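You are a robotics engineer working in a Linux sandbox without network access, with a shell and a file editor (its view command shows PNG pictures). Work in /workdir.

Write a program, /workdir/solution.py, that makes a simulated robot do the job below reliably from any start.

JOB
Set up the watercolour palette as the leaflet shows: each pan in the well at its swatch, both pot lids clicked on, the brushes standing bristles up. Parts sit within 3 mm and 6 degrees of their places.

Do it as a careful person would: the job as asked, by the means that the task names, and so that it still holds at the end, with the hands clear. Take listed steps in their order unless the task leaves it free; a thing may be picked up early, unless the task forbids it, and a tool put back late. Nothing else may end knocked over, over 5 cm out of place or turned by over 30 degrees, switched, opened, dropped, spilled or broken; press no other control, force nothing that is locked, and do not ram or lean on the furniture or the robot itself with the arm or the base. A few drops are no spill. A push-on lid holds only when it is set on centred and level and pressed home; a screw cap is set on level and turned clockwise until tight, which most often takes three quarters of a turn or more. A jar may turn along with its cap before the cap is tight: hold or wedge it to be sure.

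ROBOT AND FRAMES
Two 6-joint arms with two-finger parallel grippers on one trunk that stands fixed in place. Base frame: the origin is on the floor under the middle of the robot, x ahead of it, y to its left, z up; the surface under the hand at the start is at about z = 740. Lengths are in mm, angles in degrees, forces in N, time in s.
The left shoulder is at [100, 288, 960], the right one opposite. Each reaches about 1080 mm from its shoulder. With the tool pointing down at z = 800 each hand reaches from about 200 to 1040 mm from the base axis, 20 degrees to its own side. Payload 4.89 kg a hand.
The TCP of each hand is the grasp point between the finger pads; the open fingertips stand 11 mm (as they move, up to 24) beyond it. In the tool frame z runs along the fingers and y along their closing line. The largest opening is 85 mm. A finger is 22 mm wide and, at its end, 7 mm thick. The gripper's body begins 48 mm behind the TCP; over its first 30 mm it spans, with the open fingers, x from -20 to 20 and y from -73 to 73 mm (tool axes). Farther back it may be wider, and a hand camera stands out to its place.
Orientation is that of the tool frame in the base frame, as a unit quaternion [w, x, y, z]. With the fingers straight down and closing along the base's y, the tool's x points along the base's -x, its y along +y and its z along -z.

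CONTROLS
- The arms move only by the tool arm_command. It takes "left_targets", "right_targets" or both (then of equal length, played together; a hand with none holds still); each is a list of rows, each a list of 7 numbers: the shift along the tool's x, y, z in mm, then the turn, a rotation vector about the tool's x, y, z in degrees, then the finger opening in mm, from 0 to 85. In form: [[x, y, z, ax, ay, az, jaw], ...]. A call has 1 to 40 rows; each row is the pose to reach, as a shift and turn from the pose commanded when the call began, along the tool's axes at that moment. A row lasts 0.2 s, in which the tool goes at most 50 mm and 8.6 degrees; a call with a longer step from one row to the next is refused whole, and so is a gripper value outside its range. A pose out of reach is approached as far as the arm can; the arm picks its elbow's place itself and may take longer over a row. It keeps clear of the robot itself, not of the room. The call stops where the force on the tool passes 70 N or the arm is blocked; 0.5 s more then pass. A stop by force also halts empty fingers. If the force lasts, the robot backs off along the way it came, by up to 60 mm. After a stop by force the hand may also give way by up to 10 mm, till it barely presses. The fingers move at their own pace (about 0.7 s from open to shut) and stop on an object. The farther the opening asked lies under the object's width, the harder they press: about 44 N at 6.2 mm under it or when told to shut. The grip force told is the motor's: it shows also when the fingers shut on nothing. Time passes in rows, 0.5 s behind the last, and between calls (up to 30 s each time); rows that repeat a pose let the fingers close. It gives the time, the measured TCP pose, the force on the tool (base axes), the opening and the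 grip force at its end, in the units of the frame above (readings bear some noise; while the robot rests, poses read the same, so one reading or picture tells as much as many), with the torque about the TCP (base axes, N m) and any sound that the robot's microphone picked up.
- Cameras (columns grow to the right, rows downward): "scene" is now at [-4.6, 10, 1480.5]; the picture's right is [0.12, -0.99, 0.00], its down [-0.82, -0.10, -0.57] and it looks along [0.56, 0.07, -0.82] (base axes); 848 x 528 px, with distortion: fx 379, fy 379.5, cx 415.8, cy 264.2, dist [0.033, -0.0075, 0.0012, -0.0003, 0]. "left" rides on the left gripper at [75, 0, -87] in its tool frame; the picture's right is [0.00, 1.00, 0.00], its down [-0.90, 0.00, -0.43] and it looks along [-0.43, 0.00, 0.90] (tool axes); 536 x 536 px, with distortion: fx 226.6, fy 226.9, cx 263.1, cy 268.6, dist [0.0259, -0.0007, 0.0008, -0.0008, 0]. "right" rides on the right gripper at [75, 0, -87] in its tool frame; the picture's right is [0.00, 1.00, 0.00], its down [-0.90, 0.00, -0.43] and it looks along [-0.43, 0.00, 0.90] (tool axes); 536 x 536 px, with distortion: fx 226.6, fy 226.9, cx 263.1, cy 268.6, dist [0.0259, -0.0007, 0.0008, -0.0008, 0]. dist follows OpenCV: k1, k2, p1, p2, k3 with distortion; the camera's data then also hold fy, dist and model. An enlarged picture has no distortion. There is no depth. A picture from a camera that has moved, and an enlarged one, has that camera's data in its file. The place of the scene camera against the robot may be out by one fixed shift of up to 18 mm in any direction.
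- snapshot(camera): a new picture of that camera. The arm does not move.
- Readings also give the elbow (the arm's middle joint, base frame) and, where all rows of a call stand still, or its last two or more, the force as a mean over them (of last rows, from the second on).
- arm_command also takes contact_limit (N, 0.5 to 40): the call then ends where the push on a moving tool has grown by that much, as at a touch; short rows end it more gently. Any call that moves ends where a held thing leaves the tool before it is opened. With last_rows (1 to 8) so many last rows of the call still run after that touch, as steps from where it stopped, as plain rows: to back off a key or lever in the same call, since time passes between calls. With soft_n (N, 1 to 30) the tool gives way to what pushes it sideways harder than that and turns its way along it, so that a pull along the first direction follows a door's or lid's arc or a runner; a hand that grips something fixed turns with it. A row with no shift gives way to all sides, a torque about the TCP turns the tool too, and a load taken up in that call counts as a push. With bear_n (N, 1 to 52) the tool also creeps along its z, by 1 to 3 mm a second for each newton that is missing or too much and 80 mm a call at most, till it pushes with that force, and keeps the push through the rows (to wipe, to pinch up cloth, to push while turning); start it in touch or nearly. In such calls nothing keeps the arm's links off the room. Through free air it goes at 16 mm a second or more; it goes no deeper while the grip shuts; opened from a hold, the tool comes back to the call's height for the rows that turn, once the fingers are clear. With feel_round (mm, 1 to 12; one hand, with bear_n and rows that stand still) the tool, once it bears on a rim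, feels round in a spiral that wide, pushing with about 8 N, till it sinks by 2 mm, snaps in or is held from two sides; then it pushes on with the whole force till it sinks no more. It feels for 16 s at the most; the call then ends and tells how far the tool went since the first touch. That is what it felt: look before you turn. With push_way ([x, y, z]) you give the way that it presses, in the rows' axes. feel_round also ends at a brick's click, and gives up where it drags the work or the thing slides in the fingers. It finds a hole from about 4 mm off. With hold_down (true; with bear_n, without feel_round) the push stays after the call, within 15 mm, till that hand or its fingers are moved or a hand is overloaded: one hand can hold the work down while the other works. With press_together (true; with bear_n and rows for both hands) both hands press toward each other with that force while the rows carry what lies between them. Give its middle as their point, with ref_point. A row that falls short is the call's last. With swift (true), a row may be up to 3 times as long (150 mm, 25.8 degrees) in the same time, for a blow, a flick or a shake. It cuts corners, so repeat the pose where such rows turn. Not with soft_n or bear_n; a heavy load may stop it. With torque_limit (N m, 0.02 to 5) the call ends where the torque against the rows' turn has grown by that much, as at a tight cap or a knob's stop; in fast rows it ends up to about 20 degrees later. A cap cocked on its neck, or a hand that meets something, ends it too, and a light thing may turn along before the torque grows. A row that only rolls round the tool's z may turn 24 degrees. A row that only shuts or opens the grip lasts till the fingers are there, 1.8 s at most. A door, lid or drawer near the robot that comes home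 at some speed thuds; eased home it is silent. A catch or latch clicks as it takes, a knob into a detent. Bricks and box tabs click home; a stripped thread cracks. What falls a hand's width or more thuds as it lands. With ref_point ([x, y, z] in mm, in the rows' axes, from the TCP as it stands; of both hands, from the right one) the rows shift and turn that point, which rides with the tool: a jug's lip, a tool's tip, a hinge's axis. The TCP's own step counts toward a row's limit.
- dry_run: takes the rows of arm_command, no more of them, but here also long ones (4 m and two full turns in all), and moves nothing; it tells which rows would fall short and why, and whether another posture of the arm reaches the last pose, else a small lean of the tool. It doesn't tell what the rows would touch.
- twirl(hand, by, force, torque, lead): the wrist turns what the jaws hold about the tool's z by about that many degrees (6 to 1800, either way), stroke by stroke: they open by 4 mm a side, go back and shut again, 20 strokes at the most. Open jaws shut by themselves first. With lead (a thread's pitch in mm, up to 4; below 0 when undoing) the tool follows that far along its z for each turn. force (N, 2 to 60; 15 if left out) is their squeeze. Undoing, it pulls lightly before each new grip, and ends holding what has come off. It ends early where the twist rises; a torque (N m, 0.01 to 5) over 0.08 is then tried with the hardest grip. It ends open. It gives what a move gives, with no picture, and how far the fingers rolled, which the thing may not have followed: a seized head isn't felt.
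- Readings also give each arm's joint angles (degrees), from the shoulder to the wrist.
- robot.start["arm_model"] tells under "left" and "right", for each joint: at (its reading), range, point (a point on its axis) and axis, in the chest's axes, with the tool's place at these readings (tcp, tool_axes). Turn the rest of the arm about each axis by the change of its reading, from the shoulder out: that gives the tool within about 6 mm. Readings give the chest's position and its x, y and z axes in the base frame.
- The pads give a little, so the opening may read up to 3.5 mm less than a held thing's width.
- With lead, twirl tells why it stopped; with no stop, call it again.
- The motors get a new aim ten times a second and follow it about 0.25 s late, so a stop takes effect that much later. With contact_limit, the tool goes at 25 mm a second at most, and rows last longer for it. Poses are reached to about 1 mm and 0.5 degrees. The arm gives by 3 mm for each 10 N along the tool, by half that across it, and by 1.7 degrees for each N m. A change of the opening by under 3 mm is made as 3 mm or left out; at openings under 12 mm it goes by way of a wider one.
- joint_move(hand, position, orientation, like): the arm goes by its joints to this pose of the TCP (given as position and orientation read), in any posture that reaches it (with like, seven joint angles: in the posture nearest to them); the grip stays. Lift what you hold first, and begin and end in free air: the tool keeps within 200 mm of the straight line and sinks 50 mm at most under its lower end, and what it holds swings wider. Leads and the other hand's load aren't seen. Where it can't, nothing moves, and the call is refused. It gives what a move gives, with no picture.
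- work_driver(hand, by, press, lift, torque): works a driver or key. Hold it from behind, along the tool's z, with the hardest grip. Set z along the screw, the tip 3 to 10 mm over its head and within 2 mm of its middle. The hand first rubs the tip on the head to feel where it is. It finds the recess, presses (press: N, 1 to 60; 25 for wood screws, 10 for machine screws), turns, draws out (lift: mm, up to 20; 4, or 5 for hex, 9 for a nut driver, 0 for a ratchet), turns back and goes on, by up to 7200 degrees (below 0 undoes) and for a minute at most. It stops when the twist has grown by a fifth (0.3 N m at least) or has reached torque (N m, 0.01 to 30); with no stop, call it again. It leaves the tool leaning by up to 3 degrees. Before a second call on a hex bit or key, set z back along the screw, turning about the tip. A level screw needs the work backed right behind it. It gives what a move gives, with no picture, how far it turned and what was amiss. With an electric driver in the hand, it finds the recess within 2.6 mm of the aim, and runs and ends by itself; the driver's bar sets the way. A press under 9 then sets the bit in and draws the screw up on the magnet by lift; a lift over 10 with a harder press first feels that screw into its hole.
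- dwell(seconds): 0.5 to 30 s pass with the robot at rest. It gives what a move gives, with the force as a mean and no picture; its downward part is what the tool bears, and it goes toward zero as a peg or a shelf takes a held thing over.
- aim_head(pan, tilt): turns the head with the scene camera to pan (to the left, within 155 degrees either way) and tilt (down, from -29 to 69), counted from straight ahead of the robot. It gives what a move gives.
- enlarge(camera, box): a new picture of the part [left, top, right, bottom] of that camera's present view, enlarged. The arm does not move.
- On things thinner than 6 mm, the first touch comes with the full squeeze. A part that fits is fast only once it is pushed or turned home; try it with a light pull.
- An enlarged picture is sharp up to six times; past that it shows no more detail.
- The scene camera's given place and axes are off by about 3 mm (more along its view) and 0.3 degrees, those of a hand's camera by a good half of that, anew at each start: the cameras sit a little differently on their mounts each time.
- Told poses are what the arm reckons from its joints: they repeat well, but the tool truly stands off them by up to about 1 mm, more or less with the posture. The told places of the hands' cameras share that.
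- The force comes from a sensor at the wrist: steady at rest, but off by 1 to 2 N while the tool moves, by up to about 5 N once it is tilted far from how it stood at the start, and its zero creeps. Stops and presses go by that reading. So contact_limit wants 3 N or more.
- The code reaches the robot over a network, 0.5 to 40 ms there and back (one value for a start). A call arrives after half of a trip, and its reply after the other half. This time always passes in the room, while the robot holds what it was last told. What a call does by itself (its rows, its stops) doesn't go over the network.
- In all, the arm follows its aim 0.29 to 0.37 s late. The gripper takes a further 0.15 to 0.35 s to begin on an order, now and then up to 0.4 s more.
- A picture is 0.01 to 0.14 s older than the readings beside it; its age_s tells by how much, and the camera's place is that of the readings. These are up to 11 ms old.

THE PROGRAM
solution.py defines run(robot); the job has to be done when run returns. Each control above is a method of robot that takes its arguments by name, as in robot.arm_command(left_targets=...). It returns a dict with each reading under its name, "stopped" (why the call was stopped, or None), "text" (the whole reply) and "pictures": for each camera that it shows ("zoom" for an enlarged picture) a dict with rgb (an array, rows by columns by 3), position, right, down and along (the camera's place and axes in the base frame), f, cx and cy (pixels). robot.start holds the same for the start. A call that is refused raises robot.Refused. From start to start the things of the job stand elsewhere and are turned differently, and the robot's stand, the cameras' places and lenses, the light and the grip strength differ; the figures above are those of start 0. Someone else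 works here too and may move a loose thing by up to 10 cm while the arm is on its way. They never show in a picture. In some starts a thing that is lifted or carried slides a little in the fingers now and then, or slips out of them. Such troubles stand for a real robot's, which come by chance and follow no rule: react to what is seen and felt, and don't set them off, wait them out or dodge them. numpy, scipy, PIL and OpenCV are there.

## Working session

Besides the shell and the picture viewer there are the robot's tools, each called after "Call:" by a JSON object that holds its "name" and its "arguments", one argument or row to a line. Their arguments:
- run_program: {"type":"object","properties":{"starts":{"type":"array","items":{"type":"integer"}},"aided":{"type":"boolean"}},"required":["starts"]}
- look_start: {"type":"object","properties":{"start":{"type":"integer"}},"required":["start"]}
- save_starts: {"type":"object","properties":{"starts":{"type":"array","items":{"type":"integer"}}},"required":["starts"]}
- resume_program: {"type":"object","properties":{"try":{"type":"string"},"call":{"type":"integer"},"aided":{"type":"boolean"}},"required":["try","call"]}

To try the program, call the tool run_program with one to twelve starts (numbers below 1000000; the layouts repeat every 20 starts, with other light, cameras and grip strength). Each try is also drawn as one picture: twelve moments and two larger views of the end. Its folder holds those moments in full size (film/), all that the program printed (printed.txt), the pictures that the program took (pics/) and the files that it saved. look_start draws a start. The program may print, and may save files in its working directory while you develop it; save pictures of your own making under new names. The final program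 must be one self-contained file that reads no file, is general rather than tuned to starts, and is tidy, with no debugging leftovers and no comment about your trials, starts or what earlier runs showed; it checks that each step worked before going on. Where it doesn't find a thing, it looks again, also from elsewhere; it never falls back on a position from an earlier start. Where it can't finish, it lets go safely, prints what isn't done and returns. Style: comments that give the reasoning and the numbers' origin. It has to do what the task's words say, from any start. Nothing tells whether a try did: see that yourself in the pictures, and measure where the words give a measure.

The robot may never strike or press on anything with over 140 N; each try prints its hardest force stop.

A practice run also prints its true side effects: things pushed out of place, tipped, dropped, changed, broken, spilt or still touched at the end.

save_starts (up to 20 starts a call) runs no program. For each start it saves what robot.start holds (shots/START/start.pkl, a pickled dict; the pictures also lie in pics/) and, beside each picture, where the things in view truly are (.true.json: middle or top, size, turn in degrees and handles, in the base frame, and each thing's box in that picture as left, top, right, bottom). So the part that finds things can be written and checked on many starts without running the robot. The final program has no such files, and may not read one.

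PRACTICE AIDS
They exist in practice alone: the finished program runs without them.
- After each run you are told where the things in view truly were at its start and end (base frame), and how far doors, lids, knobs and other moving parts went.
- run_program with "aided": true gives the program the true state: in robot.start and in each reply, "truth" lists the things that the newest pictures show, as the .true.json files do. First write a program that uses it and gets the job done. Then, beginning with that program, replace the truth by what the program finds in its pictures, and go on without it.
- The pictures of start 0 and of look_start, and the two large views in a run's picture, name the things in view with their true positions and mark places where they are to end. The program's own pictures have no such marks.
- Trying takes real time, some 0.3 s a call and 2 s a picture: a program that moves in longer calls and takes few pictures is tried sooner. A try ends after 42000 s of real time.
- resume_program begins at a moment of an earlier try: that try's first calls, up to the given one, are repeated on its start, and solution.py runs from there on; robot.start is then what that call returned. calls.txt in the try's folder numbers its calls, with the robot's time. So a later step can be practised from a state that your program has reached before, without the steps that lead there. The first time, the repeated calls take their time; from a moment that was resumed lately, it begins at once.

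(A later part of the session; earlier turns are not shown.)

```bash
cd /workdir && sed -n 1,420p src/e_job.py
```

```text
# ------------------------------------------------------------------ the job

def balls(points, radius):
    points = np.reshape(points, (-1, 3))
    return np.c_[points, np.full(len(points), radius)]


def part_balls(part):
    kind = part.kind
    if kind is BRUSH:   # standing, it gets a margin, as it may lean in its hole
        axis = np.arange(4, kind.height, 6)[:, None] * UP
        return balls(part.pose.out(axis), kind.radius + 4 * (part.pose.tilt < 60))
    return balls(part.pose.out([circle((0, 0), kind.radius - 3, z, 20)[0]
                                for z in np.arange(kind.height - 3, 2, -9)]), 3)


def edge_balls(frame, size):
    return balls(frame.out(top_outline(size - 8, 6.0)[0]) - 4 * UP, 4)


def gripping(kind, pose, axes, slide=0.0):
    """The tool's pose, with these axes, for holding a part; `slide` moves it along the part's axis."""
    grip = kind.grip + slide
    # A part that is to be turned over is held deeper, unless that is within a well.
    if kind is not BRUSH and pose.tilt > 60 and not -6 < lowest(kind, pose) - TABLE - PALETTE[2] < -2:
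        grip = max(kind.height / 2 - 5, 2)
    if axes[:, 2] @ pose.axes[:, 2] > 0.1:
        pose = flipped(kind, pose)
    slant, steep = axes[:, 0] @ pose.axes[:, 2], -axes[:, 2] @ pose.axes[:, 2]
    # A leaning pad (22 mm wide) reaches lowest with one corner, so take the part near that.
    aside = -6 * np.clip(slant / 0.26, -1, 1)
    point = pose.out((grip + 11 * abs(slant) + aside * slant) * UP)
    if 60 < pose.tilt < 120:    # the other corner has to reach past the axis, but not the table
        across = unit(axes[:, 2] + steep * pose.axes[:, 2])
        point += (min(max(17 * steep, 9), kind.radius - 1.3) - 17 * steep) * across
    return Frame(point - axes @ (aside, 0, fingertip(2 * kind.radius)), axes)


def holds(pose, lean):
    """The tool's axes with that lean against a part's axis; coming straight down, it closes level."""
    axes = [pose.axes @ stance(UP, yaw, lean).axes for yaw in range(0, 360, 12)]
    return [each for each in axes if abs(each[2, 1]) < 0.18 and each[2, 2] < -0.45]


def quarter_leans(kind):
    """For standing a part up: near the table the tool can lean by 50, to its camera's side by 40."""
    return (-45, -52, -40) if kind is BRUSH else (-40, 50)


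def leans_for(kind):
    """The tool's leans against a part's axis, best first; a brush has to pass the gripper's body."""
    return (-25, -17, -33) if kind is BRUSH else (0, -9, 9, -17, 17, -25, 25, -33, 33)


def lies_flat(brush, within=3.0):
    """Whether both ends of the handle of a brush with that pose lie on the table."""
    return brush.out([0 * UP, HANDLE[-1][1] * UP])[:, 2].max() < TABLE + BRUSH.radius + within


def headroom(kind, pose, tool):
    """How far the part stands above the fingertips."""
    tips = tool.out([(x, 0, fingertip(2 * kind.radius)) for x in (-11, 11)])
    return lowest(kind, pose) + 2 * half_height(kind, pose.tilt) - tips[:, 2].min()


def bringing(tool, held, goal):
    """The tool's pose, turned as little as can be, that gives the held part the goal's foot and axis."""
    turn = Rotation.align_vectors(goal.axes[:, 2], tool.axes @ held.axes[:, 2])[0].as_matrix()
    axes = turn @ tool.axes
    return Frame(goal.at - axes @ held.at, axes)


def load_of(kind, held):
    """Boxes in the tool's frame round the held part."""
    heights = np.linspace(0, kind.height, int(kind.height / 20) + 2)
    rings = held.out([circle((0, 0), kind.radius, z)[0] for z in heights])
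    return [(np.minimum(a.min(0), b.min(0)), np.maximum(a.max(0), b.max(0))) for a, b in zip(rings, rings[1:])]


@dataclass
class Move:
    """How an arm is to move a part; with no goal it only looks at it."""
    arm: Arm
    part: Part
    slide: float            # how far along the part's axis the hold lies from the usual one
    take: Frame             # the tool's pose when it grips
    leave: Frame = None     # and when it lets go
    goal: Frame = None      # the part's pose then
    held: Frame = None      # the part's pose in the tool's frame

    def grip(self):
        """The tool's pose for the part as it was last seen."""
        return gripping(self.part.kind, self.part.pose, self.take.axes, self.slide)


class Job:
    # The open fingers stand this far off each side of a part when taking it, and when letting go.
    TAKE, LEAVE = 5.0, 3.0
    # At this height the empty fingers pass over the brushes, wherever those stand.
    CRUISE = TABLE + BRUSH.height + 55
    TRIES = 6       # failures after which a part is given up

    def __init__(self, robot):
        self.robot = robot
        self.arms = [Arm(robot, side) for side in ('left', 'right')]
        self.head = None                    # corrects the scene camera's told place
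        self.table = self.palette = self.leaflet = self.block = self.paints = None
        self.parts = []                     # those not yet in place, as last seen
        self.done = {}                      # seat: its part's pose in the palette's frame
        self.shown = set()                  # done seats at which the last survey saw the part
        self.checked = set()                # and those that a hand has seen since the last pick
        self.failures = {seat: [] for seat in SEATS + [None]}   # the move under way at each
        self.blanks = []                    # kinds and places at which a hand looked in vain
        self.move, self.carrying = None, False

    # ---- looking over the table

    def overview(self, camera, mount, arm=None):
        """Pictures of the table: one of all of it, and four enlarged ones that overlap."""
        def picture(box):
            zoom = self.robot.enlarge(camera=camera, box=np.array(box, int).tolist())
            return View(zoom['pictures']['zoom'], mount, arm)

        whole = View(self.robot.snapshot(camera=camera)['pictures'][camera], mount)
        self.table = self.table or find_table(whole)
        uv = whole.project(box_corners(lifted(self.table.low - 20, TABLE), lifted(self.table.high + 20, TABLE + 40)))
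        first, last = np.clip([uv.min(0), uv.max(0)], 0, whole.size)
        size = 0.55 * (last - first)
        corners = product(*zip(first, last - size))
        return Overview(picture(np.r_[first, last]), [picture(np.r_[c, c + size]) for c in corners], self.table)

    def viewpoints(self):
        """Overviews from the head and, for as long as more are asked for, from high over the table."""
        yield self.overview('scene', self.head)
        middle = (self.table.low + self.table.high) / 2
        for arm, yaw in product(self.arms, (80, -80)):
            place = arm.base + unit(lifted(middle - arm.base[:2])) * min(apart(middle, arm.base), 520)
            arm.go(stance(lifted(place, arm.rest.at[2] - 50), yaw, 15), 45)
            overview = self.overview(arm.side, arm.mount, arm)
            arm.go(arm.rest, 45)
            yield overview

    def placed(self):
        return [Part(seat, [self.palette.carry(pose)]) for seat, pose in self.done.items()]

    def standing(self):
        return [(pose.at, seat.kind.radius, pose.at[2] + seat.kind.height) for seat, pose in self.done.items()]

    def find_furniture(self, overview):
        """Find the palette, the leaflet and the brushes' block; gives whether that worked."""
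        palette = find_palette(overview, self.table, self.standing(), self.palette)
        if palette.support < 0.6:
            return False
        self.palette = Frame.level(lifted(palette.pose.at, TABLE + PALETTE[2]), palette.pose.yaw)
        # The swatches are read while nothing hides them, by the camera that is to find the pans.
        self.paints = self.paints or read_paints(overview, self.palette)
        self.leaflet = find_leaflet(overview, self.table, self.palette, self.leaflet).pose
        block = find_block(overview, self.table, [(self.palette, PALETTE), leaflet_face(self.leaflet)], self.block)
        self.block = block.pose if block.support > 0.25 else None
        log('survey palette', palette.pose.at, round(palette.pose.yaw, 2), round(palette.support, 2), 'leaflet', self.leaflet.at, 'block', block.pose.at, round(block.support, 2))  #DEV
        return True

    def survey(self):
        """With the arms at rest, find the things on the table; gives the seat to see to next."""
        seat, scene = None, None
        for overview in self.viewpoints():
            first = scene is None
            if first and not self.find_furniture(overview):
                continue
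            scene = Scene(overview, self.table, self.palette, self.block, self.leaflet, self.paints, self.blanks)
            if first:
                # A brush may lean in its hole, which shows only from close by.
                self.shown = {done for done in self.done if done not in BRUSHES and scene.shows(done)}
                self.parts = []
                seat = self.next_seat()
            missing = [other for other in SEATS if other not in self.done and not self.part_for(other)]
            self.parts += scene.upright_parts(missing, self.placed() + self.parts)
            if seat in missing and not self.part_for(seat):
                self.parts += filter(None, [scene.stray_part(seat, self.placed() + self.parts)])
            if seat not in missing or self.part_for(seat):
                break
        if scene is None:
            raise Trouble('the palette was not found')
        return seat

    def part_for(self, seat):
        return next((part for part in self.parts if part.seat is seat), None)

    def room(self, arm, without=None, palette=True):
        """All that this arm has to miss, but for one seat's part."""
        found = [part_balls(part) for part in self.parts + self.placed() if part.seat is not without]
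        found += [edge_balls(self.palette, PALETTE)] if palette else []
        found += [edge_balls(self.block, BLOCK)] if self.block else []
        face, size = leaflet_face(self.leaflet)
        found.append(balls(face.out(Grid(-size / 2, size / 2 + 1, 20).points(0)), 18))
        # The next desk isn't looked at, so it counts as full, up to 200 mm high.
        fence = Grid((self.table.low[0], TABLE), (self.table.high[0], TABLE + 200), 40).xy
        found.append(balls(np.insert(fence, 1, self.table.low[1] - 70, axis=-1), 35))
        for other in self.arms:
            if other is not arm:
                found.append(other.links(other.pose.at[None], other.pose.axes[None])[0][0])
                found.append(balls(other.pose.out([(0, -40, -20), (0, 40, -20), (60, 0, -100)]), 55))
        return Room(np.concatenate(found), self.table, self.palette)

    def palette_in(self, view, search=6.0, held=()):
        """The palette's pose as this picture from a hand shows it."""
        fit = fit_outline(view, palette_outline(self.standing() + list(held)), self.palette,
                          search, (9, 9, 3, 0.5, 0.5, 2), search / 10)
        log('  palette', fit.pose.at, np.round([fit.pose.yaw, fit.pose.tilt, fit.support, fit.count], 2))  #DEV
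        if fit.support < 0.55 or fit.count < 60:
            raise Trouble('the palette is not where it was')
        return fit.pose

    def calibrate(self, arm):
        """Find how the hand's camera truly sits: seen from three sides, the palette must agree."""
        toward = unit(lifted(arm.base - self.palette.at))
        place = self.palette.at + toward * max(40, apart(arm.base, self.palette.at) - 720)
        sightings = []
        for yaw in (-60, 0, 60):
            arm.travel(stance(lifted(place, self.CRUISE), yaw), self.room(arm), self.CRUISE)
            view = arm.look(self.palette.at, 200)
            sightings.append((view.told, view.frame.relative(self.palette_in(view, 25))))

        def frames(x):
            return Frame(np.zeros(3)).nudged(x[:6]), self.palette.nudged(np.r_[x[6:8], 0, 0, 0, x[8]])

        def misfit(x):
            # Each is scaled by what may be expected: of a fit, and of the camera's told place.
            mount, palette = frames(x)
            seen = [told.carry(mount).carry(pose) for told, pose in sightings]
            return np.r_[np.ravel([np.r_[(pose.at - palette.at) / 0.3, turn_between(pose, palette) / 0.08]
                                   for pose in seen]), x[:3] / 2, x[3:6] / 0.3]

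        solved = least_squares(misfit, np.zeros(9))
        log('calibrated', arm.side, solved.x, round(np.abs(solved.fun).max(), 2))  #DEV
        if np.abs(solved.fun).max() > 5:
            raise Trouble('the views of the palette disagree')
        arm.mount, self.palette = frames(solved.x)

    def align_head(self):
        """Shift the scene camera so that it sees the palette where a hand measures it."""
        if not any(map(self.find_furniture, self.viewpoints())):
            raise Trouble('the palette was not found')
        self.calibrate(self.arms[0])
        self.rest()
        # The palette's size tells how far off it is, and so most of the error along the view.
        overview = self.overview('scene', None)
        seen = find_palette(overview, self.table, [])
        shift = self.palette.at - seen.pose.at
        log('head shift', shift)  #DEV
        if seen.support < 0.6 or np.linalg.norm(shift) > 30:    # told: 18 mm, and some more on its mount
            raise Trouble('the head and the hand disagree about the palette')
        self.head, self.table, self.paints = Frame(shift @ overview.whole.told.axes), None, None

    def rest(self):
        """Take both arms out of the head's view and out of each other's way."""
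        for arm in self.arms:
            if np.linalg.norm(arm.aim.at - arm.rest.at) < 5:
                continue
            if self.leaflet:
                arm.travel(arm.rest, self.room(arm), self.CRUISE)
            else:   # nothing has been looked at yet, but the hands start high over the table
                arm.go(arm.rest, 45)

    # ---- choosing how to move a part

    def prices(self, arm, poses, gap, room):
        """What each of these poses of the tool costs: the less room it leaves, the more."""
        high = [raised(pose, self.CRUISE - pose.at[2]) for pose in poses]
        free = np.minimum(arm.clearance(poses, gap, room), arm.clearance(high, gap, room))
        twist = np.abs([arm.yaw(pose)[1] for pose in poses])
        tips = np.array([pose.out(box_corners((-11, -gap / 2 - 7, 0), (11, gap / 2 + 7, fingertip(gap))))
                         for pose in poses])
        above = room.above(tips).min(1) > -1
        # The last joint turns by 180 degrees either way; some of that is kept in hand.
        return np.where((free > 0) & above & (twist < 155), 4 * np.exp(-free.clip(0) / 4) + 0.002 * twist, np.inf)

    def plan(self, part, leans, goals=None, slide=0.0):
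        """The move to one of the goals that leaves most room; the first leans are the best."""
        kind, pose, best, cheapest = part.kind, part.pose, None, np.inf
        for arm, (rank, lean) in product(self.arms, enumerate(leans)):
            takes = [gripping(kind, pose, axes, slide) for axes in holds(pose, lean)]
            ends = [(goal, axes) for goal in goals or () for axes in holds(goal, lean)]
            cost = 0.2 * rank + 0.001 * np.mean([apart(arm.base, p.at) for p in [pose, *(goals or ())[:1]]])
            if goals is None:   # a look at a standing lid may be followed by a press
                takes = [raised(take, headroom(kind, pose, take) + 30 * (pose.tilt > 60)) for take in takes]
            if cost > cheapest or not takes or not (ends or goals is None):
                continue
            room = self.room(arm, part.seat, not self.on_palette(pose))
            price = self.prices(arm, takes, 2 * (kind.radius + self.TAKE), room)
            # After a failure, another side or the other arm may do better.
            for failed in self.failures[part.seat]:
                if failed and failed.arm is arm:
                    price += [0.3 + (take.axes[:, 1] @ failed.take.axes[:, 1] > 0.87) for take in takes]
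            move, cost = Move(arm, part, slide, takes[price.argmin()]), cost + price.min()
            if goals and cost < cheapest:
                held = move.take.relative(pose)
                leaves = [Frame(goal.at - axes @ held.at, axes) for goal, axes in ends]
                room = self.room(arm, part.seat, not self.on_palette(goals[0]))
                price = self.prices(arm, leaves, 2 * (kind.radius + self.LEAVE), room)
                price += [0.002 * (abs(arm.yaw(leave)[0] - arm.yaw(move.take)[0]) + apart(goal.at, goals[0].at) / 2)
                          for leave, (goal, _) in zip(leaves, ends)]
                move.leave, move.goal, cost = leaves[price.argmin()], ends[price.argmin()][0], cost + price.min()
            if cost < cheapest and arm.reaches([raised(end, by) for end in (move.take, move.leave)
                                                if end for by in (90, 0, 90)]):
                best, cheapest = move, cost
                info = lean  #DEV
        if best: log('plan', best.arm.side, 'lean', info, 'yaw', np.round([best.arm.yaw(p)[0] for p in (best.take, best.leave) if p]), 'cost', round(cheapest, 2), 'from', pose.at, round(pose.tilt), round(pose.toward), 'to', best.goal and best.goal.at)  #DEV
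        return best

    def on_palette(self, pose):
        return (np.abs(self.palette.into(pose.at))[:2] < PALETTE[:2] / 2).all()

    def clear_spots(self, part):
        """Places on the table with room round them, the roomiest and nearest first."""
        grid = Grid(self.table.low, self.table.high, 15.0).points(TABLE).reshape(-1, 3)
        things = self.room(self.arms[0], part.seat).balls
        # What lies on its side may roll, so the table's edge gets a wider berth.
        room = np.min([apart(grid[:, None], things[things[:, 2] < self.CRUISE]).min(1),
                       box_distance(self.palette.into(grid)[:, :2], -PALETTE[:2] / 2, PALETTE[:2] / 2),
                       -box_distance(grid[:, :2], self.table.low, self.table.high) - 20], 0)
        good = (room > half_height(part.kind, 45) + 20) & (self.leaflet.into(grid)[:, 0] < 40)
        spots = []
        for spot in grid[good][np.argsort(0.1 * apart(grid, part.pose.at)[good] - room[good].clip(0, 80))]:
            if all(apart(spot, other) > 55 for other in spots):
                spots.append(spot)
        return spots[:20]

    def layings(self, part, spots):
        """Poses on its side at these spots, from which a hand could then stand the part up."""
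        kind = part.kind
        goals = [about(kind, Frame.tipped(spot + kind.radius * UP, toward, 90))
                 for spot, toward in product(spots, range(0, 360, 30))]
        price = np.min([self.prices(arm, [gripping(kind, goal, holds(goal, lean)[0]) for goal in goals],
                                    2 * (kind.radius + self.TAKE), self.room(arm, part.seat))
                        for arm, lean in product(self.arms, quarter_leans(kind)[:2])], 0) if goals else []
        return [goal for goal, each in zip(goals, price) if each < 2]

    def choose(self, part):
        """The part's next move: to its seat if that can be done, or else to the bare table."""
        kind, pose = part.kind, part.pose
        upright = pose.tilt < 60
        leans = leans_for(kind) if upright else quarter_leans(kind)
        if upright or (kind is BRUSH and lies_flat(pose)):
            if move := self.plan(part, leans, [Frame(self.palette.out(part.seat.place))]):
                return move
        spots = self.clear_spots(part)
        if kind is not BRUSH and pose.tilt < 120:
            if move := self.plan(part, leans, [Frame(spot) for spot in spots]):
                return move
        if upright:
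            return None
        # What is upside down takes two quarter turns; what lies badly is first laid handier.
        goals = self.layings(part, spots)
        if pose.tilt > 120:
            return self.plan(part, (140, -130), goals)
        for slide in (0, -25, 25, -48, 42) if kind is BRUSH else (0,):
            if move := self.plan(part, (-90, 90, -70, 70, -110, 110), goals, slide):
                return move
        return None

    # ---- moving a part

    def approach(self, move):
        """Bring the open fingers to 35 mm over the part's top."""
        self.move, arm, part, grip = move, move.arm, move.part, move.grip()
        if arm.mount is None:
            self.calibrate(arm)
        arm.jaw = 2 * (part.kind.radius + self.TAKE)
        arm.travel(raised(grip, headroom(part.kind, part.pose, grip) + 35), self.room(arm, part.seat), self.CRUISE)

    def locate(self, arm, part):
        """The part's pose, from close by."""
        kind, middle = part.kind, middle_of(part.kind, part.pose)
        view = arm.look(middle, max(kind.radius, kind.height / 2) + 32)
        others = [other.pose.at for other in self.parts + self.placed() if other.seat is not part.seat]

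        def best(guesses, doubt):
            fits = [fit_part(view, kind, guess, 12, doubt, self.sunk(kind, guess)) for guess in guesses]
            return max(fits, key=lambda fit: fit.support
                       * all(np.linalg.norm(fit.pose.at - place) > 6 for place in others))

        if kind is not BRUSH:
            fit = best(part.poses, (9, 2, 2))
            if fit.support < kind.plain:
                fit = best([fit.pose] + [each for pose in part.poses for each in tumbles(kind, pose)], (9, 9, 9))
            if self.upset(kind):
                fit = right_way(view, kind, fit, part.pose)
        elif part.pose.tilt < 60:   # too thin to tell its distance, so what it rests on is trusted
            fit = best(part.poses, (9, 0.1, 0.3))
            if fit.support < kind.plain:
                fit = best([fit.pose] + leanings(part.pose, BRUSH_LEAN), (9, 0.1, 1))
        else:
            fit = best(part.poses, (9, 3, 3))
            if lies_flat(fit.pose, 5):
                fit = best([Frame.tipped(lifted(fit.pose.at, TABLE + HANDLE[0][0]), fit.pose.toward, 89)],
                           (9, 0.1, 0.3))
        log('  located', fit.pose.at, 'off', fit.pose.at - part.pose.at, np.round([fit.pose.tilt, fit.support, fit.count], 2))  #DEV
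        if fit.support < 0.45:
            self.blanks.append((kind, middle))
            raise Trouble('it is not where it was seen')
        return Frame.tipped(fit.pose.at, fit.pose.toward, fit.pose.tilt * (fit.pose.tilt > 2))

    def upset(self, kind):
        """Whether a mishap may have turned such a part over; like parts may have changed places."""
        return any(self.failures[seat] for seat in SEATS if seat.kind is kind)

    def sunk(self, kind, pose):
        """Whether a part with that pose stands in a well or hole."""
        in_well = self.on_palette(pose) and pose.at[2] < self.palette.at[2] - 1
        return pose.tilt < 10 and (kind is BRUSH or in_well)

    def reach(self, part):
        """Come over the part with a plan that fits its pose as the hand sees it."""
        for _ in range(5):
            self.rest()
            move = self.choose(part) or self.plan(part, leans_for(part.kind) + (-90, 90, 180))
            if move is None:
```

```bash
cd /workdir && sed -n 420,670p src/e_job.py; cat dev/devhead.py dev/xall.py; cat dev/o12.py dev/off.py
```

```text
            if move is None:
                break
            self.approach(move)
            before, part.poses = part.pose, [self.locate(move.arm, part)]
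            if (move.goal and np.linalg.norm(part.pose.at - before.at) < 6
                    and before.relative(part.pose).tilt < 4):
                return move
        raise Trouble('no hand has room for it')

    def take(self, move):
        arm, kind, pose = move.arm, move.part.kind, move.part.pose
        grip = move.grip()
        rise = headroom(kind, pose, grip) + 10
        self.checked.clear()
        arm.go(raised(grip, rise))
        # How high a leaning brush lies is known but roughly, so the fingers feel on for the ground.
        deeper = 8 * (kind is BRUSH and pose.tilt > 60 and not lies_flat(pose))
        if arm.lower(rise + deeper) and deeper:
            arm.go(raised(arm.aim, 1.5))
        log('  down', arm.pose.at - grip.at, arm.reply['stopped'])  #DEV
        if arm.pose.at[2] > grip.at[2] + 2.5 + deeper / 2:
            raise Trouble('the fingers did not get down round it')
        move.take, move.held = arm.aim, arm.pose.relative(pose)
        self.carrying = True
        arm.set_jaw(2 * kind.radius - 7)
        log('  gripped', arm.gap, arm.reply[arm.side + '_finger_force'], arm.reply[arm.side + '_contact_force'])  #DEV
        if not -4 < arm.gap - 2 * kind.radius < 1.5:
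            raise Trouble('the fingers did not close on it')
        # The pads have squared it, and brought it into their middle.
        axis = unit(move.held.axes[:, 2] * (1, 0, 1))
        move.held = Frame(move.held.at * (1, 0, 1), np.array([np.cross((0, 1, 0), axis), (0, 1, 0), axis]).T)

    def carry(self, move, tool, goal):
        """Carry the part low, so that it can't fall far, to over that goal."""
        arm, kind = move.arm, move.part.kind
        there = bringing(tool, move.held, goal)
        clear = self.palette.at[2] + 20 - lowest(kind, goal)
        load = load_of(kind, move.held)
        arm.travel(raised(there, max(clear, kind.depth + 13)), self.room(arm, move.part.seat),
                   there.at[2] + clear, load, step=30.0)

    def in_hand(self, move, doubt):
        """Measure the part in the fingers, and the palette, in one picture."""
        arm, kind = move.arm, move.part.kind
        guess = arm.pose.carry(move.held)
        view = arm.look(guess.at + kind.height / 4 * UP, 85)
        fit = fit_part(view, kind, guess, 7, doubt)
        if fit.support < kind.plain:    # it may have slid down the pads, and swung between them
            pads = Frame(arm.pose.out(fingertip(arm.gap) * UP), arm.pose.axes)
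            slid = [pads.carry(Frame(-drop * UP @ pads.axes, turned([0, swing, 0])).carry(pads.relative(guess)))
                    for drop, swing in product((0, 3), (-16, -8, -3, 3, 8, 16))]
            other = best_fit(fit_part(view, kind, pose, 7, doubt) for pose in slid)
            log('  slid?', round(fit.support, 2), arm.pose.relative(other.pose).at, round(other.pose.tilt, 1), round(other.support, 2))  #DEV
            fit = other if other.support > fit.support + 0.1 else fit
        log('  held', arm.pose.relative(fit.pose).at, 'moved', fit.pose.at - guess.at, np.round([fit.pose.tilt, fit.support, fit.count], 2))  #DEV
        if fit.support < 0.45:
            raise Trouble('it does not show in the fingers')
        move.held = arm.pose.relative(fit.pose)
        foot = self.palette.into(fit.pose.at)
        self.palette = self.palette_in(view, held=[(foot, kind.radius, foot[2] + kind.height)])

    def home(self, seat):
        """The seat's place in the palette's frame; a lid's follows its pot's play in the well."""
        place = np.array(seat.place)
        if POT_OF.get(seat) in self.done:
            place[:2] = self.done[POT_OF[seat]].at[:2]
        return place

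    def insert(self, move):
        """Lower the part into its well, or over its pot, till it is felt to stand."""
        arm, seat = move.arm, move.part.seat
        depth, home = seat.kind.depth, self.home(seat)
        # The thin brush tells little about its distance, so at first the pick is trusted for that.
        doubt = (0.4, 4, 0.4) if seat.kind is BRUSH else (5, 4, 5)
        for _ in range(4):
            hover = arm.aim
            self.in_hand(move, doubt)
            arm.go(bringing(arm.aim, move.held, Frame(self.palette.out(home + (depth + 12) * UP))))
            arm.lower(depth + 13)
            touched = self.palette.into(arm.pose.out(move.held.at)) - home  #DEV
            if self.palette.into(arm.pose.out(move.held.at))[2] < home[2] + depth + 1.5:
                arm.go(arm.push(6, 5))      # that may be a mere graze, from which its bevel guides it in
            foot = self.palette.into(arm.pose.out(move.held.at))
            log('  lowered', foot - home, touched, arm.reply[arm.side + '_contact_force'])  #DEV
            if foot[2] - home[2] < 0.45 * depth:
                return
            if seat.kind is BRUSH:      # its foot has met the rim, which tells how far down it hangs
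                move.held = arm.pose.relative(raised(arm.pose.carry(move.held), -foot[2]))
                doubt = (5, 0.3, 1)
            arm.go(raised(arm.aim, hover.at[2] - arm.aim.at[2]))
        raise Trouble('it does not go into its place')

    def set_down(self, move):
        """Lower the part till it is felt to rest."""
        move.arm.lower(lowest(move.part.kind, move.arm.pose.carry(move.held)) - TABLE + 3)

    def let_go(self):
        arm, part, held = self.move.arm, self.move.part, self.move.held
        if arm.gap > arm.jaw + 2.5:
            part.poses = [arm.pose.carry(held)]
        arm.set_jaw(max(arm.gap, 2 * part.kind.radius) + 2 * self.LEAVE + 1)
        self.carrying = False
        arm.go(raised(arm.aim, min(headroom(part.kind, part.pose, arm.aim) + 30, self.CRUISE + 10 - arm.aim.at[2])), 12)

    def measure(self, arm, seat, fallen=False):
        """The pose of the part at that seat, in the palette's frame; None if none shows there."""
        kind, home = seat.kind, self.home(seat)
        view = arm.look(self.palette.out(home + kind.height / 2 * UP), 85)
        self.palette = self.palette_in(view, held=[(home, kind.radius, home[2] + kind.height)])
        guess = self.palette.carry(Frame(home))
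        if kind is BRUSH:
            fit = best_fit(fit_part(view, kind, pose, 2, (0.4, 0.1, 3), True)
                           for pose in [guess] + leanings(guess, BRUSH_LEAN))
        else:
            fit = fit_part(view, kind, guess, 4, (5, 4, 5), kind is not LID)
            if fallen and (other := right_way(view, kind, fit, guess)).pose.tilt > 90:
                fit = other
        pose = self.palette.relative(fit.pose)
        log('  check', pose.at - home, np.round([pose.tilt, pose.toward, fit.support, fit.count], 2))  #DEV
        return pose if fit.support > 0.45 else None

    def sits(self, seat, pose, high=2.5):
        """Whether that pose is well within the job's 3 mm and 6 degrees, at the part's middle."""
        if pose is None:
            return False
        off = pose.out(seat.kind.height / 2 * UP) - self.home(seat) - seat.kind.height / 2 * UP
        # Till it is pressed, a lid stands about 1.5 mm high.
        return np.hypot(*off[:2]) < 2 and -2 < off[2] < high and pose.tilt < 4

    def press(self, arm, lid):
        """Press a lid home with shut fingertips; gives whether it was heard to snap on."""
        arm.heard = ''
        start, top = arm.aim, self.palette.out(lid.at + LID.height * UP)
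        # Leaning fingertips meet it with their lower edge.
        edge = np.array([-11 * np.clip(arm.aim.axes[2, 0] / 0.08, -1, 1), 0, fingertip(0)])
        arm.set_jaw(0)
        arm.go(Frame(top + 5 * UP - arm.aim.axes @ edge, arm.aim.axes))
        arm.lower(10)
        def depth(tag): log('  ', tag, self.palette.into(arm.pose.out(edge)) - lid.at - LID.height * UP, arm.reply[arm.side + '_contact_force'], arm.heard)  #DEV
        depth('touch')  #DEV
        for force in (15, 27, 39, 50):      # push fits take up to 45 N
            level = arm.push(force, 8)
            depth(force)  #DEV
            if 'snap' in arm.heard:
                break
        arm.go(raised(level, 12), 12)
        arm.jaw = 2 * (LID.radius + self.TAKE)
        arm.go(start, 8)
        return 'snap' in arm.heard

    def inspect(self, seat):
        """Look at the seat from close by; gives the arm and what it measured."""
        part = Part(seat, [Frame(self.palette.out(self.home(seat)))])
        move = self.plan(part, leans_for(seat.kind))
        if move is None:
            raise Trouble('no hand has room to look at it')
        self.approach(move)
        return move.arm, self.measure(move.arm, seat, seat not in self.done)

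    def shift(self, part):
        """Move the part to its seat, by way of the table if it has tumbled; gives the arm."""
        for _ in range(5):
            move = self.reach(part)
            self.take(move)
            self.carry(move, move.leave, move.goal)
            if self.on_palette(move.goal):
                self.insert(move)
                self.let_go()
                return move.arm
            self.set_down(move)
            self.let_go()
        raise Trouble('it does not stay upright')

    def tend(self, seat):
        """See to it that the seat holds its part."""
        part, arm, pose = self.part_for(seat), None, None
        if part is None or apart(part.pose.at, self.palette.out(seat.place)) < 4:
            arm, pose = self.inspect(seat)
        fast = self.done.pop(seat, None) is not None or seat not in LIDS
        for spare in (3, 2, 1, 0):
            if self.sits(seat, pose) and not fast:
                clicked, pose = self.press(arm, pose), self.measure(arm, seat)
                # One that has clicked before stays silent, but stands as low as it should.
                fast = clicked or self.sits(seat, pose, 0.8)
            if self.sits(seat, pose) and fast:
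                self.done[seat] = pose
                self.checked.add(seat)
                return
            part = Part(seat, [self.palette.carry(pose)]) if pose else part
            if part is None or not spare:
                raise Trouble('it does not sit right' if part else 'it is not to be seen')
            arm, part, fast = self.shift(part), None, seat not in LIDS
            pose = self.measure(arm, seat)

    # ---- the whole job

    def recover(self):
        """Put back what is still held, and take the arms to rest."""
        if self.carrying:
            move, arm = self.move, self.move.arm
            arm.set_jaw(arm.jaw)    # gives empty fingers the time to show it
            if arm.gap > arm.jaw + 2.5 and np.linalg.norm(arm.aim.at - move.take.at) > 2:
                with suppress(Trouble):     # with no way back, it is set down where it is
                    self.carry(move, move.take, move.part.pose)
                self.set_down(move)
            self.let_go()
        self.move = None
        self.rest()

    def next_seat(self):
        """The first seat that is open, or whose part no longer shows there."""
        for seat in DEV_SEATS:
            if seat in self.done:   # a pot is checked through its lid, once that may hide it
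                covered = seat in POTS and (LID_OF[seat] in self.done or self.failures[LID_OF[seat]])
                due = seat not in self.shown | self.checked and not covered
            else:
                due = seat not in LIDS or POT_OF[seat] in self.done
            if due and len(self.failures[seat]) < self.TRIES:
                return seat

    def run(self):
        """Each round begins with empty hands and a new look, so nothing rests on old places."""
        for _ in range(5 * len(SEATS)):
            seat = None
            try:
                self.recover()
                if self.head is None:
                    self.align_head()
                seat = self.survey()
                if seat is None:
                    break
                log('==', seat.name, self.arms[0].reply['clock'], round(_time.time() - _T0))  #DEV
                self.tend(seat)
            except (Trouble, self.robot.Refused) as trouble:
                print('%s: %s' % (seat.name if seat else 'between parts', trouble))
                log('TROUBLE', trouble)  #DEV
                self.failures[seat].append(self.move)
                if len(self.failures[None]) >= self.TRIES:
                    break
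        with suppress(Trouble, self.robot.Refused):
            self.recover()
        left = [seat.name for seat in SEATS if seat not in self.done]
        print('Not done: %s.' % ', '.join(left) if left else 'The palette is set up.')


def run(robot):
    Job(robot).run()


import time as _time
np.set_printoptions(precision=2, suppress=True, linewidth=200, legacy='1.25')
_T0 = _time.time()
def log(*a):
    with open('log.txt', 'a') as f:
        print(*a, file=f)
DEV_SEATS = SEATS
DEV_TRIES = 4
exec(open('/workdir/dev/off.py').read())
import sys
for run in sys.argv[1:]:
    n=int(run.split('start')[1])
    job,ov=offline(run,n)
    out=[]; log=lambda *a:None
    t0=time.time()
    for seat in SEATS:
        part=job.part_for(seat)
        if part is None: out.append(seat.name+' UNSEEN'); continue
        got=[]; log=lambda *a:got.append(a)
        m=job.choose(part)
        if m is None: out.append(seat.name+' NONE')
        else:
            g=got[-1]; 
            if g[7]>1.6: out.append('%s %s lean %s cost %.1f'%(seat.name,g[1],g[3],g[7]))
            arm=m.arm; arm.follow=lambda p:None; arm.jaw=2*seat.kind.radius+10; arm.aim=arm.rest
            grip=m.grip()
            try:
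                arm.travel(raised(grip,headroom(seat.kind,part.pose,grip)+35),job.room(arm,seat),job.CRUISE)
                arm.aim=grip; m.held=grip.relative(part.pose); arm.jaw=2*seat.kind.radius-7
                job.carry(m,m.leave,m.goal)
                arm.aim=raised(m.leave,40); arm.travel(arm.rest,job.room(arm,seat),job.CRUISE)
            except Trouble as e: out.append(seat.name+' '+str(e))
            arm.aim=arm.rest
        job.parts.remove(part); job.done[seat]=Frame(np.array(seat.place))
    print(run,round(time.time()-t0),out,flush=True)
exec(open('/workdir/dev/s7.py').read())
class Stub:
    def __init__(s,n): s.start=pickle.load(open(f'/workdir/shots/{n%20}/start.pkl','rb'))
    def dry_run(s,**k): return {'text':''}
def head_of(run):
    m=re.search(r'head shift \[(.*)\]',open(run+'/log.txt').read()); return np.array(m.group(1).split(),float)
def offline(run,n,index=2):
    global DEV_SEATS, log
    DEV_SEATS=SEATS
    job=Job(Stub(n)); sv=surveys(run)
    told=V(f'{run}/pics/{sv[0][0]}').told
    job.head=Frame(head_of(run)@told.axes)
    for a in job.arms: a.pose=a.aim=a.rest
    tb,ov=load_ov(run,sv[index],job.head); job.table=tb
    job.viewpoints=lambda: iter([ov])
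    old=log; log=lambda *a:None
    job.survey(); log=old
    return job,ov
```

```bash
cd /workdir && cat src/b_view.py
```

```text
# ----------------------------------------------------------------- geometry

def unit(v):
    v = np.asarray(v, float)
    return v / np.maximum(np.linalg.norm(v, axis=-1, keepdims=True), 1e-9)


def turned(vector):
    """The rotation matrix of a rotation vector in degrees."""
    return Rotation.from_rotvec(vector, degrees=True).as_matrix()


def lifted(xy, z=0.0):
    xy = np.asarray(xy, float)[..., :2]
    return np.concatenate([xy, np.broadcast_to(z, xy.shape[:-1])[..., None]], -1)


def apart(a, b):
    """Distance seen from above."""
    return np.linalg.norm(np.asarray(a)[..., :2] - np.asarray(b)[..., :2], axis=-1)


def box_corners(low, high):
    return np.array([(x, y, z) for x in (low[0], high[0]) for y in (low[1], high[1])
                     for z in (low[2], high[2])], float)


def box_distance(points, low, high):
    """Distance to an upright box; below zero inside it."""
    over = np.maximum(low - points, points - high)
    return np.linalg.norm(np.maximum(over, 0), axis=-1) + np.minimum(over.max(-1), 0)


@dataclass
class Frame:
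    """A place and three axes (columns)."""
    at: np.ndarray
    axes: np.ndarray = field(default_factory=lambda: np.eye(3))

    @staticmethod
    def level(at, yaw):
        return Frame(np.array(at, float), turned([0, 0, yaw]))

    @staticmethod
    def tipped(at, toward, tilt):
        """With its z axis tipped toward that direction, so that its y axis stays level."""
        return Frame(np.array(at, float), turned([0, 0, toward]) @ turned([0, tilt, 0]))

    def out(self, points):
        return np.asarray(points, float) @ self.axes.T + self.at

    def into(self, points):
        return (np.asarray(points, float) - self.at) @ self.axes

    def carry(self, inner):
        return Frame(self.out(inner.at), self.axes @ inner.axes)

    def relative(self, other):
        return Frame(self.into(other.at), self.axes.T @ other.axes)

    def nudged(self, step):
        """Shifted by step[:3] and turned about its own place by step[3:]."""
        return Frame(self.at + step[:3], turned(step[3:]) @ self.axes)

    @property
    def yaw(self):
        return np.degrees(np.arctan2(self.axes[1, 0], self.axes[0, 0]))

    @property
    def toward(self):
        return np.degrees(np.arctan2(self.axes[1, 2], self.axes[0, 2]))

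    @property
    def tilt(self):
        return np.degrees(np.arccos(np.clip(self.axes[2, 2], -1, 1)))


def fingertip(gap):
    """How far the fingertips stand beyond the TCP (felt on a table top)."""
    return float(np.interp(gap, [0, 12, 33, 40, 48, 60, 85],
                           [23.8, 24.1, 23.0, 22.3, 21.2, 18.3, 10.7]))


def hand_boxes(gap):
    """The gripper as boxes (low, high) in the tool frame."""
    tip, half = fingertip(gap), gap / 2
    side = [((-11, half, tip - 38), (11, half + 7.5, tip)),             # pad
            ((-8, half + 7, tip - 45), (8, half + 14, tip - 7)),        # its backing
            ((-14, half + 2, tip - 62), (14, half + 24, tip - 38)),     # links
            ((-20, 0, -95), (20, 60 + 0.16 * gap, tip - 62))]           # knuckles
    boxes = [(np.array(low, float), np.array(high, float)) for low, high in side]
    boxes += [(np.array([low[0], -high[1], low[2]]), np.array([high[0], -low[1], high[2]]))
              for low, high in boxes]
    return boxes


# The camera with its bracket, and the case on the gripper's back.
BODY_BOXES = [(np.array([20.0, -20, -135]), np.array([95.0, 20, -80])),
              (np.array([-68.0, -30, -145]), np.array([20.0, 30, -85]))]


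# ----------------------------------------------------------------- pictures

class View:
    """A picture with its camera.  `mount` corrects the camera's told place."""

    def __init__(self, picture, mount=None, arm=None):
        u, _, vt = np.linalg.svd(np.array([picture[k] for k in ('right', 'down', 'along')]).T)
        self.told = Frame(np.array(picture['position'], float), u @ vt)
        self.frame = self.told.carry(mount) if mount else self.told
        self.focal = np.array([picture['f'], picture.get('fy', picture['f'])])
        self.middle = np.array([picture['cx'], picture['cy']])
        self.dist = picture.get('dist', [0.0] * 5)
        self.rgb = np.asarray(picture['rgb'], np.float32)
        self.size = np.array(self.rgb.shape[1::-1])
        self.tool, self.gap = (arm.pose, arm.gap) if arm else (None, None)

    def project(self, points):
        local = self.frame.into(points)
        depth = np.maximum(local[..., 2], 1e-3)
        x, y = np.clip(local[..., 0] / depth, -3, 3), np.clip(local[..., 1] / depth, -3, 3)
        k1, k2, p1, p2, k3 = self.dist
        r2 = np.minimum(x * x + y * y, 4.0)     # the lens model folds back beyond the picture
        swell = 1 + r2 * (k1 + r2 * (k2 + r2 * k3))
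        bent = np.stack([x * swell + 2 * p1 * x * y + p2 * (r2 + 2 * x * x),
                         y * swell + 2 * p2 * x * y + p1 * (r2 + 2 * y * y)], -1)
        return bent * self.focal + self.middle

    def scale(self, point):
        """Pixels to the millimetre at that point."""
        return self.focal[0] / max(self.frame.into(point)[2], 1.0)

    def inset(self, uv):
        """How many pixels these lie inside the picture."""
        return np.minimum(uv, self.size - 1 - uv).min(-1)

    def pixels(self, uv):
        grid = np.asarray(uv if uv.ndim == 3 else uv.reshape(-1, 1, 2), np.float32)
        values = cv2.remap(self.rgb, grid, None, cv2.INTER_LINEAR, borderMode=cv2.BORDER_REPLICATE)
        return values.reshape(uv.shape[:-1] + (3,))

    def colours(self, points):
        return self.pixels(self.project(points))

    def crosses(self, points, frame, low, high):
        """Whether the line of sight to each point meets that box of that frame."""
        eye = frame.into(self.frame.at)
        ray = frame.into(points) - eye
        ray = np.where(np.abs(ray) < 1e-6, 1e-6, ray)
        a, b = (low - eye) / ray, (high - eye) / ray
        enter, leave = np.minimum(a, b).max(-1), np.maximum(a, b).min(-1)
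        return (enter < leave) & (enter < 1) & (leave > 0)

    def shows(self, points):
        """Whether each point lies in the picture, and not behind the own gripper."""
        seen = self.inset(self.project(points)) > 2
        if self.tool is not None:
            # Between fingers that are nearly shut it is too dark to see an edge.
            for low, high in hand_boxes(self.gap) + hand_boxes(0) * (self.gap < 15):
                seen &= ~self.crosses(points, self.tool, low - 0.7, high + 0.7)
        return seen


class Grid:
    """A patch of the table; rows run along x, columns along y."""

    def __init__(self, low, high, step):
        self.low, self.step = np.array(low[:2], float), step
        axes = [np.arange(low[i], high[i], step) for i in (0, 1)]
        self.xy = np.stack(np.meshgrid(*axes, indexing='ij'), -1)

    def points(self, z):
        return lifted(self.xy, z)

    def place(self, cell):
        return self.low + np.asarray(cell, float) * self.step


def tone(rgb):
    """Log brightness, red over blue, and green over both: light only adds to these."""
    r, g, b = np.moveaxis(np.log(np.asarray(rgb, np.float32) + 12.0), -1, 0)
    return np.stack([(r + g + b) / 3, r - b, g - (r + b) / 2], -1)


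# ------------------------------------------------- fitting outlines to edges
# An outline is a pair of arrays: points on a thing's edges, and the edges' ways.

def joined(*outlines):
    return tuple(np.concatenate(arrays) for arrays in zip(*outlines))


def circle(centre, radius, z, count=48):
    angle = np.linspace(0, 2 * np.pi, count, endpoint=False)
    way = np.stack([np.cos(angle), np.sin(angle)], -1)
    return lifted(np.add(centre, radius * way), z), lifted(way[:, ::-1] * (-1, 1))


def line(start, end, count):
    start, end = np.array(start, float), np.array(end, float)
    share = (np.arange(count)[:, None] + 0.5) / count
    return start + share * (end - start), np.tile(unit(end - start), (count, 1))


def facing(radius, z, eye, count=48, side=1):
    """The arc of a circle about the z axis that faces the eye (side -1: the far arc)."""
    points, ways = circle((0, 0), radius, z, count)
    keep = side * (points[:, :2] @ eye[:2] - radius ** 2) > 0.15 * radius * np.hypot(*eye[:2])
    return points[keep], ways[keep]


def flanks(eye, foot, top, count):
    """Both silhouette lines of a cone about the z axis; foot and top are (radius, z)."""
    distance = np.hypot(*eye[:2])
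    if distance < 1.5 * max(foot[0], top[0]):
        return np.zeros((0, 3)), np.zeros((0, 3))
    lines = []
    for side in (1, -1):
        angle = np.arctan2(eye[1], eye[0]) + side * np.arccos(foot[0] / distance)
        way = np.array([np.cos(angle), np.sin(angle)])
        lines.append(line(lifted(foot[0] * way, foot[1]), lifted(top[0] * way, top[1]), count))
    return joined(*lines)


def part_outline(kind, sunk=False):
    """A part's edges as a function of the eye's place; a well hides its foot."""
    def handle(eye):
        profile = [(4.05, 26.0)] + HANDLE[1:] if sunk else HANDLE
        return joined(*[flanks(eye, a, b, int(b[1] - a[1]) // 2) for a, b in zip(profile, profile[1:])],
                      *[facing(*end, eye) for end in (HANDLE[-1:] if sunk else (HANDLE[0], HANDLE[-1]))])

    def end(eye, z, outward, chamfer, inner):
        edge, rise = z - outward * chamfer, outward * (eye[2] - z) / max(np.hypot(*eye[:2]), 1)
        if rise < 0.12:     # turned away from the eye
            return [facing(kind.radius, edge, eye, 64)]
        if not chamfer:
            return [circle((0, 0), kind.radius, z, 64), circle((0, 0), inner, z, 64)]
        if rise > 1:
            return [circle((0, 0), kind.radius, edge, 64)]
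        # Seen from under 45 degrees, the face hides the chamfer's far side.
        return [facing(inner, z, eye, 64, -1), facing(kind.radius, edge, eye, 64)]

    def outline(eye):
        parts = end(eye, kind.height, 1, kind.chamfer, kind.inner)
        if not sunk:
            wall = (kind.radius, kind.bevel + 1), (kind.radius, kind.height - kind.chamfer - 1)
            parts += end(eye, 0, -1, kind.bevel, kind.radius - kind.bevel)
            parts += [flanks(eye, *wall, int(kind.height / 2))]
        return joined(*parts)
    return handle if kind is BRUSH else outline


def top_outline(size, spacing):
    corners = np.array([(-1, -1, 0), (1, -1, 0), (1, 1, 0), (-1, 1, 0)]) * size / 2
    return joined(*[line(a, b, int(np.linalg.norm(b - a) / spacing))
                    for a, b in zip(corners, np.roll(corners, -1, 0))])


def swatch_frame(seat):
    return Frame.level(lifted(seat.place[:2] + SWATCH), 7)


def swatch_outline(seat):
    """A swatch is a stroke 15 by 7 mm with round ends, slanted by 7 degrees."""
    points, ways = circle((0, 0), 3.5, 0, 14)
    points[:, 0] += 4 * np.sign(points[:, 0])
    points, ways = joined((points, ways), line((-4, 3.5, 0), (4, 3.5, 0), 4),
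                          line((-4, -3.5, 0), (4, -3.5, 0), 4))
    frame = swatch_frame(seat)
    return frame.out(points), ways @ frame.axes.T


def palette_outline(standing=()):
    """The palette's edges, less those behind the (place, radius, height) that stand on it."""
    points, ways = joined(top_outline(PALETTE, 3.0),
                          *[circle(s.place[:2], s.kind.radius + PLAY, 0, 32) for s in PANS + DISHES + POTS],
                          *[circle(s.place[:2], 11.0, 0, 32) for s in BRUSHES],
                          *[swatch_outline(s) for s in PANS])

    def outline(eye):
        keep = np.ones(len(points), bool)
        for place, radius, height in standing:
            for z in np.arange(0, min(height, 0.9 * eye[2]) + 1, 3.0):
                keep &= apart(points + (eye - points) * z / eye[2], place) > radius + 2
        return points[keep], ways[keep]
    return outline


class Edges:
    """Colour steps across an outline, as the picture shows them about a guessed pose."""

    def __init__(self, view, outline, pose, reach):
        local, ways = outline(pose.into(view.frame.at))
        seen = view.shows(pose.out(local))
        points, ways = pose.out(local[seen]), ways[seen] @ pose.axes.T
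        self.count = len(points)
        if self.count < 12:
            return
        uv = view.project(points)
        along = unit(view.project(points + 0.05 * ways) - uv)
        across = along[:, ::-1] * (1, -1)
        steps = np.arange(-np.ceil(reach) - 1.5, np.ceil(reach) + 1.6, 0.5)
        rays = uv[:, None] + steps[:, None] * across[:, None]
        profile = sum(view.pixels(rays + k * along[:, None]) for k in (-1, 0, 1)) / 3
        self.strength = np.linalg.norm(profile[:, 3:] - profile[:, :-3], axis=-1)
        self.offsets = (steps[3:] + steps[:-3]) / 2
        # Pixels that each point moves across its edge, per mm and per degree of the pose.
        self.slopes = np.stack(
            [((view.project(pose.nudged(step).out(local[seen])) - uv) * across).sum(-1) / 0.01
             for step in 0.01 * np.eye(6)], -1)

    def best_of(self, steps, blur):
        """The pose step that lays the outline on most edges, strong or faint."""
        votes = self.strength / (self.strength + 25.0)
        votes = gaussian_filter1d(votes, 2 * blur, axis=1, mode='nearest')
        index = np.rint((steps @ self.slopes.T - self.offsets[0]) * 2).astype(int)
        index = np.clip(index, 0, len(self.offsets) - 1)
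        return steps[votes[np.arange(self.count), index].sum(1).argmax()]

    def nearest(self, reach):
        """Offset and weight of the clearest edge near each point."""
        left, mid, right = self.strength[:, :-2], self.strength[:, 1:-1], self.strength[:, 2:]
        offsets = self.offsets[1:-1]
        peak = (mid >= left) & (mid > right) & (np.abs(offsets) <= reach)
        merit = np.where(peak, np.sqrt(mid) * np.exp(-(offsets / reach) ** 2), 0)
        pick = np.arange(self.count), merit.argmax(1)
        a, b, c = left[pick], mid[pick], right[pick]
        fine = np.clip(0.25 * (a - c) / np.minimum(a - 2 * b + c, -1e-6), -0.25, 0.25)
        # Grain alone makes steps of up to about 7 grey levels.
        return offsets[pick[1]] + fine, (merit[pick] > 0) * np.clip((b - 7) / 14, 0, 1)


@dataclass
class Fit:
    pose: Frame
    support: float      # share of the visible outline that lies on an edge
    count: int          # visible outline points


def fit_outline(view, outline, guess, search, sigma, yaw_search=0.0):
    """Lay an outline on the picture's edges, within `search` mm of a guessed pose.

    sigma holds how far each of the pose's six numbers may be expected to be off.
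    """
    scale = view.scale(guess.at)
    pose, sigma = guess, np.array(sigma, float)
    # Ever finer grids of level shifts and turns: a long step is only roughly right for circles.
    while search * scale > 3:
        pitch = max(search / 12, 1.0 / scale)
        shifts = np.arange(-np.ceil(search / pitch), np.ceil(search / pitch) + 1) * pitch
        yaws = np.linspace(-yaw_search, yaw_search, 9) if yaw_search else [0.0]
        steps = np.array([(x, y, 0, 0, 0, a) for x in shifts for y in shifts for a in yaws])
        edges = Edges(view, outline, pose, 1.5 * (search + 2.5 * yaw_search) * scale + 3)
        if edges.count < 12:
            return Fit(guess, 0.0, edges.count)
        pose = pose.nudged(edges.best_of(steps, max(0.8, 0.6 * pitch * scale)))
        search, yaw_search = search / 2.5, yaw_search / 2.5
    for reach in (3.5, 3.0, 2.5, 2.0, 1.5, 1.5):
        edges = Edges(view, outline, pose, reach)
        if edges.count < 12:
            return Fit(guess, 0.0, edges.count)
        offset, weight = edges.nearest(reach)
        so_far = np.r_[pose.at - guess.at,
                       Rotation.from_matrix(pose.axes @ guess.axes.T).as_rotvec(degrees=True)]
        step = np.zeros(6)
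        for _ in range(4):      # least squares in which far edges lose their weight
            miss = offset - edges.slopes @ step
            trust = weight / (1 + (miss / (0.3 * reach)) ** 2) ** 2
            normal = edges.slopes.T @ (trust[:, None] * edges.slopes) + np.diag(sigma ** -2)
            step = np.linalg.solve(normal, edges.slopes.T @ (trust * offset) - so_far / sigma ** 2)
        pose = pose.nudged(step)
    on_edge = np.abs(offset - edges.slopes @ step) < max(0.7, 0.2 * scale)
    return Fit(pose, float(np.mean(on_edge * np.minimum(2 * weight, 1))), edges.count)


def fit_part(view, kind, guess, search, doubt, sunk=False):
    """doubt: how far the guess may be off sideways, in height and in tilt."""
    sigma = np.r_[np.repeat(doubt, (2, 1, 2)), 5]
    return fit_outline(view, part_outline(kind, sunk), guess, search, sigma, 4.0 * (guess.tilt > 60))


def best_fit(fits):
    return max(fits, key=lambda fit: fit.support)


def leanings(pose, tilt):
    """The pose tipped all ways by that angle, about its foot."""
    return [Frame.tipped(pose.at, toward, tilt) for toward in range(0, 360, 45)]


def middle_of(kind, pose):
    return pose.out(kind.height / 2 * UP)


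def about(kind, middle):
    """The pose of a part whose middle has that frame."""
    return Frame(middle.out(-kind.height / 2 * UP), middle.axes)


def flipped(kind, pose):
    """In the same place, but with top and foot swapped."""
    return pose.carry(Frame(kind.height * UP, turned([0, 180, 0])))


def half_height(kind, tilt):
    """How far a part with that tilt reaches over and under its middle."""
    tilt = np.radians(tilt)
    return kind.height / 2 * abs(np.cos(tilt)) + kind.radius * abs(np.sin(tilt))


def lowest(kind, pose):
    return middle_of(kind, pose)[2] - half_height(kind, pose.tilt)


def tumbles(kind, pose):
    """The ways a part may lean or lie on what that pose rests on."""
    middle, ground = middle_of(kind, pose), lowest(kind, pose)
    return [about(kind, Frame.tipped(lifted(middle, ground + half_height(kind, tilt)), toward, tilt))
            for tilt, step in ((0, 360), (14, 45), (28, 45), (44, 30), (67, 20), (90, 15))
            for toward in range(0, 360, step)]


def right_way(view, kind, fit, before):
    """Of the fit and its flipped twin, the one whose end toward the camera looks right."""
    fits = [fit, fit_part(view, kind, flipped(kind, fit.pose), 2, (9, 2, 2))]
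    # The first is to have its mouth toward the camera; a lid's mouth is its foot.
    fits.sort(key=lambda each: each.pose.into(view.frame.at)[2], reverse=kind is not LID)
    mouth = fits[0].pose.carry(Frame(kind.height * (kind is not LID) * UP))
    if abs(unit(mouth.into(view.frame.at))[2]) < 0.3:       # too slanting to see into
        return max(fits, key=lambda each: each.support + 0.1 * each.pose.axes[:, 2] @ before.axes[:, 2])
    radii = [*np.linspace(3, kind.inner - 2, 6), kind.inner - 0.5, (kind.inner + kind.radius) / 2]
    rings = np.array([circle((0, 0), radius, 0, 32)[0] for radius in radii])
    light = tone(view.colours(mouth.out(rings)))[..., 0]
    if kind is PAN:     # its rim is lighter than the paint's edge by 0.2 or more; its foot's bevel is darker
        log('  rim', np.median(light[-1] - light[-2]).round(2))  #DEV
        return fits[0] if np.median(light[-1] - light[-2]) > 0.07 else fits[1]
    # A shut end is evenly lit to within 0.035 (the glossy lid: 0.06); a hollow has twice that.
    plane, face = lifted(rings[:-2], 1).reshape(-1, 3), light[:-2].ravel()
    uneven = np.std(face - plane @ np.linalg.lstsq(plane, face, rcond=None)[0])
    log('  uneven', uneven.round(3))  #DEV
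    return fits[0] if uneven > {DISH: 0.055, POT: 0.07, LID: 0.095}[kind] else fits[1]
```

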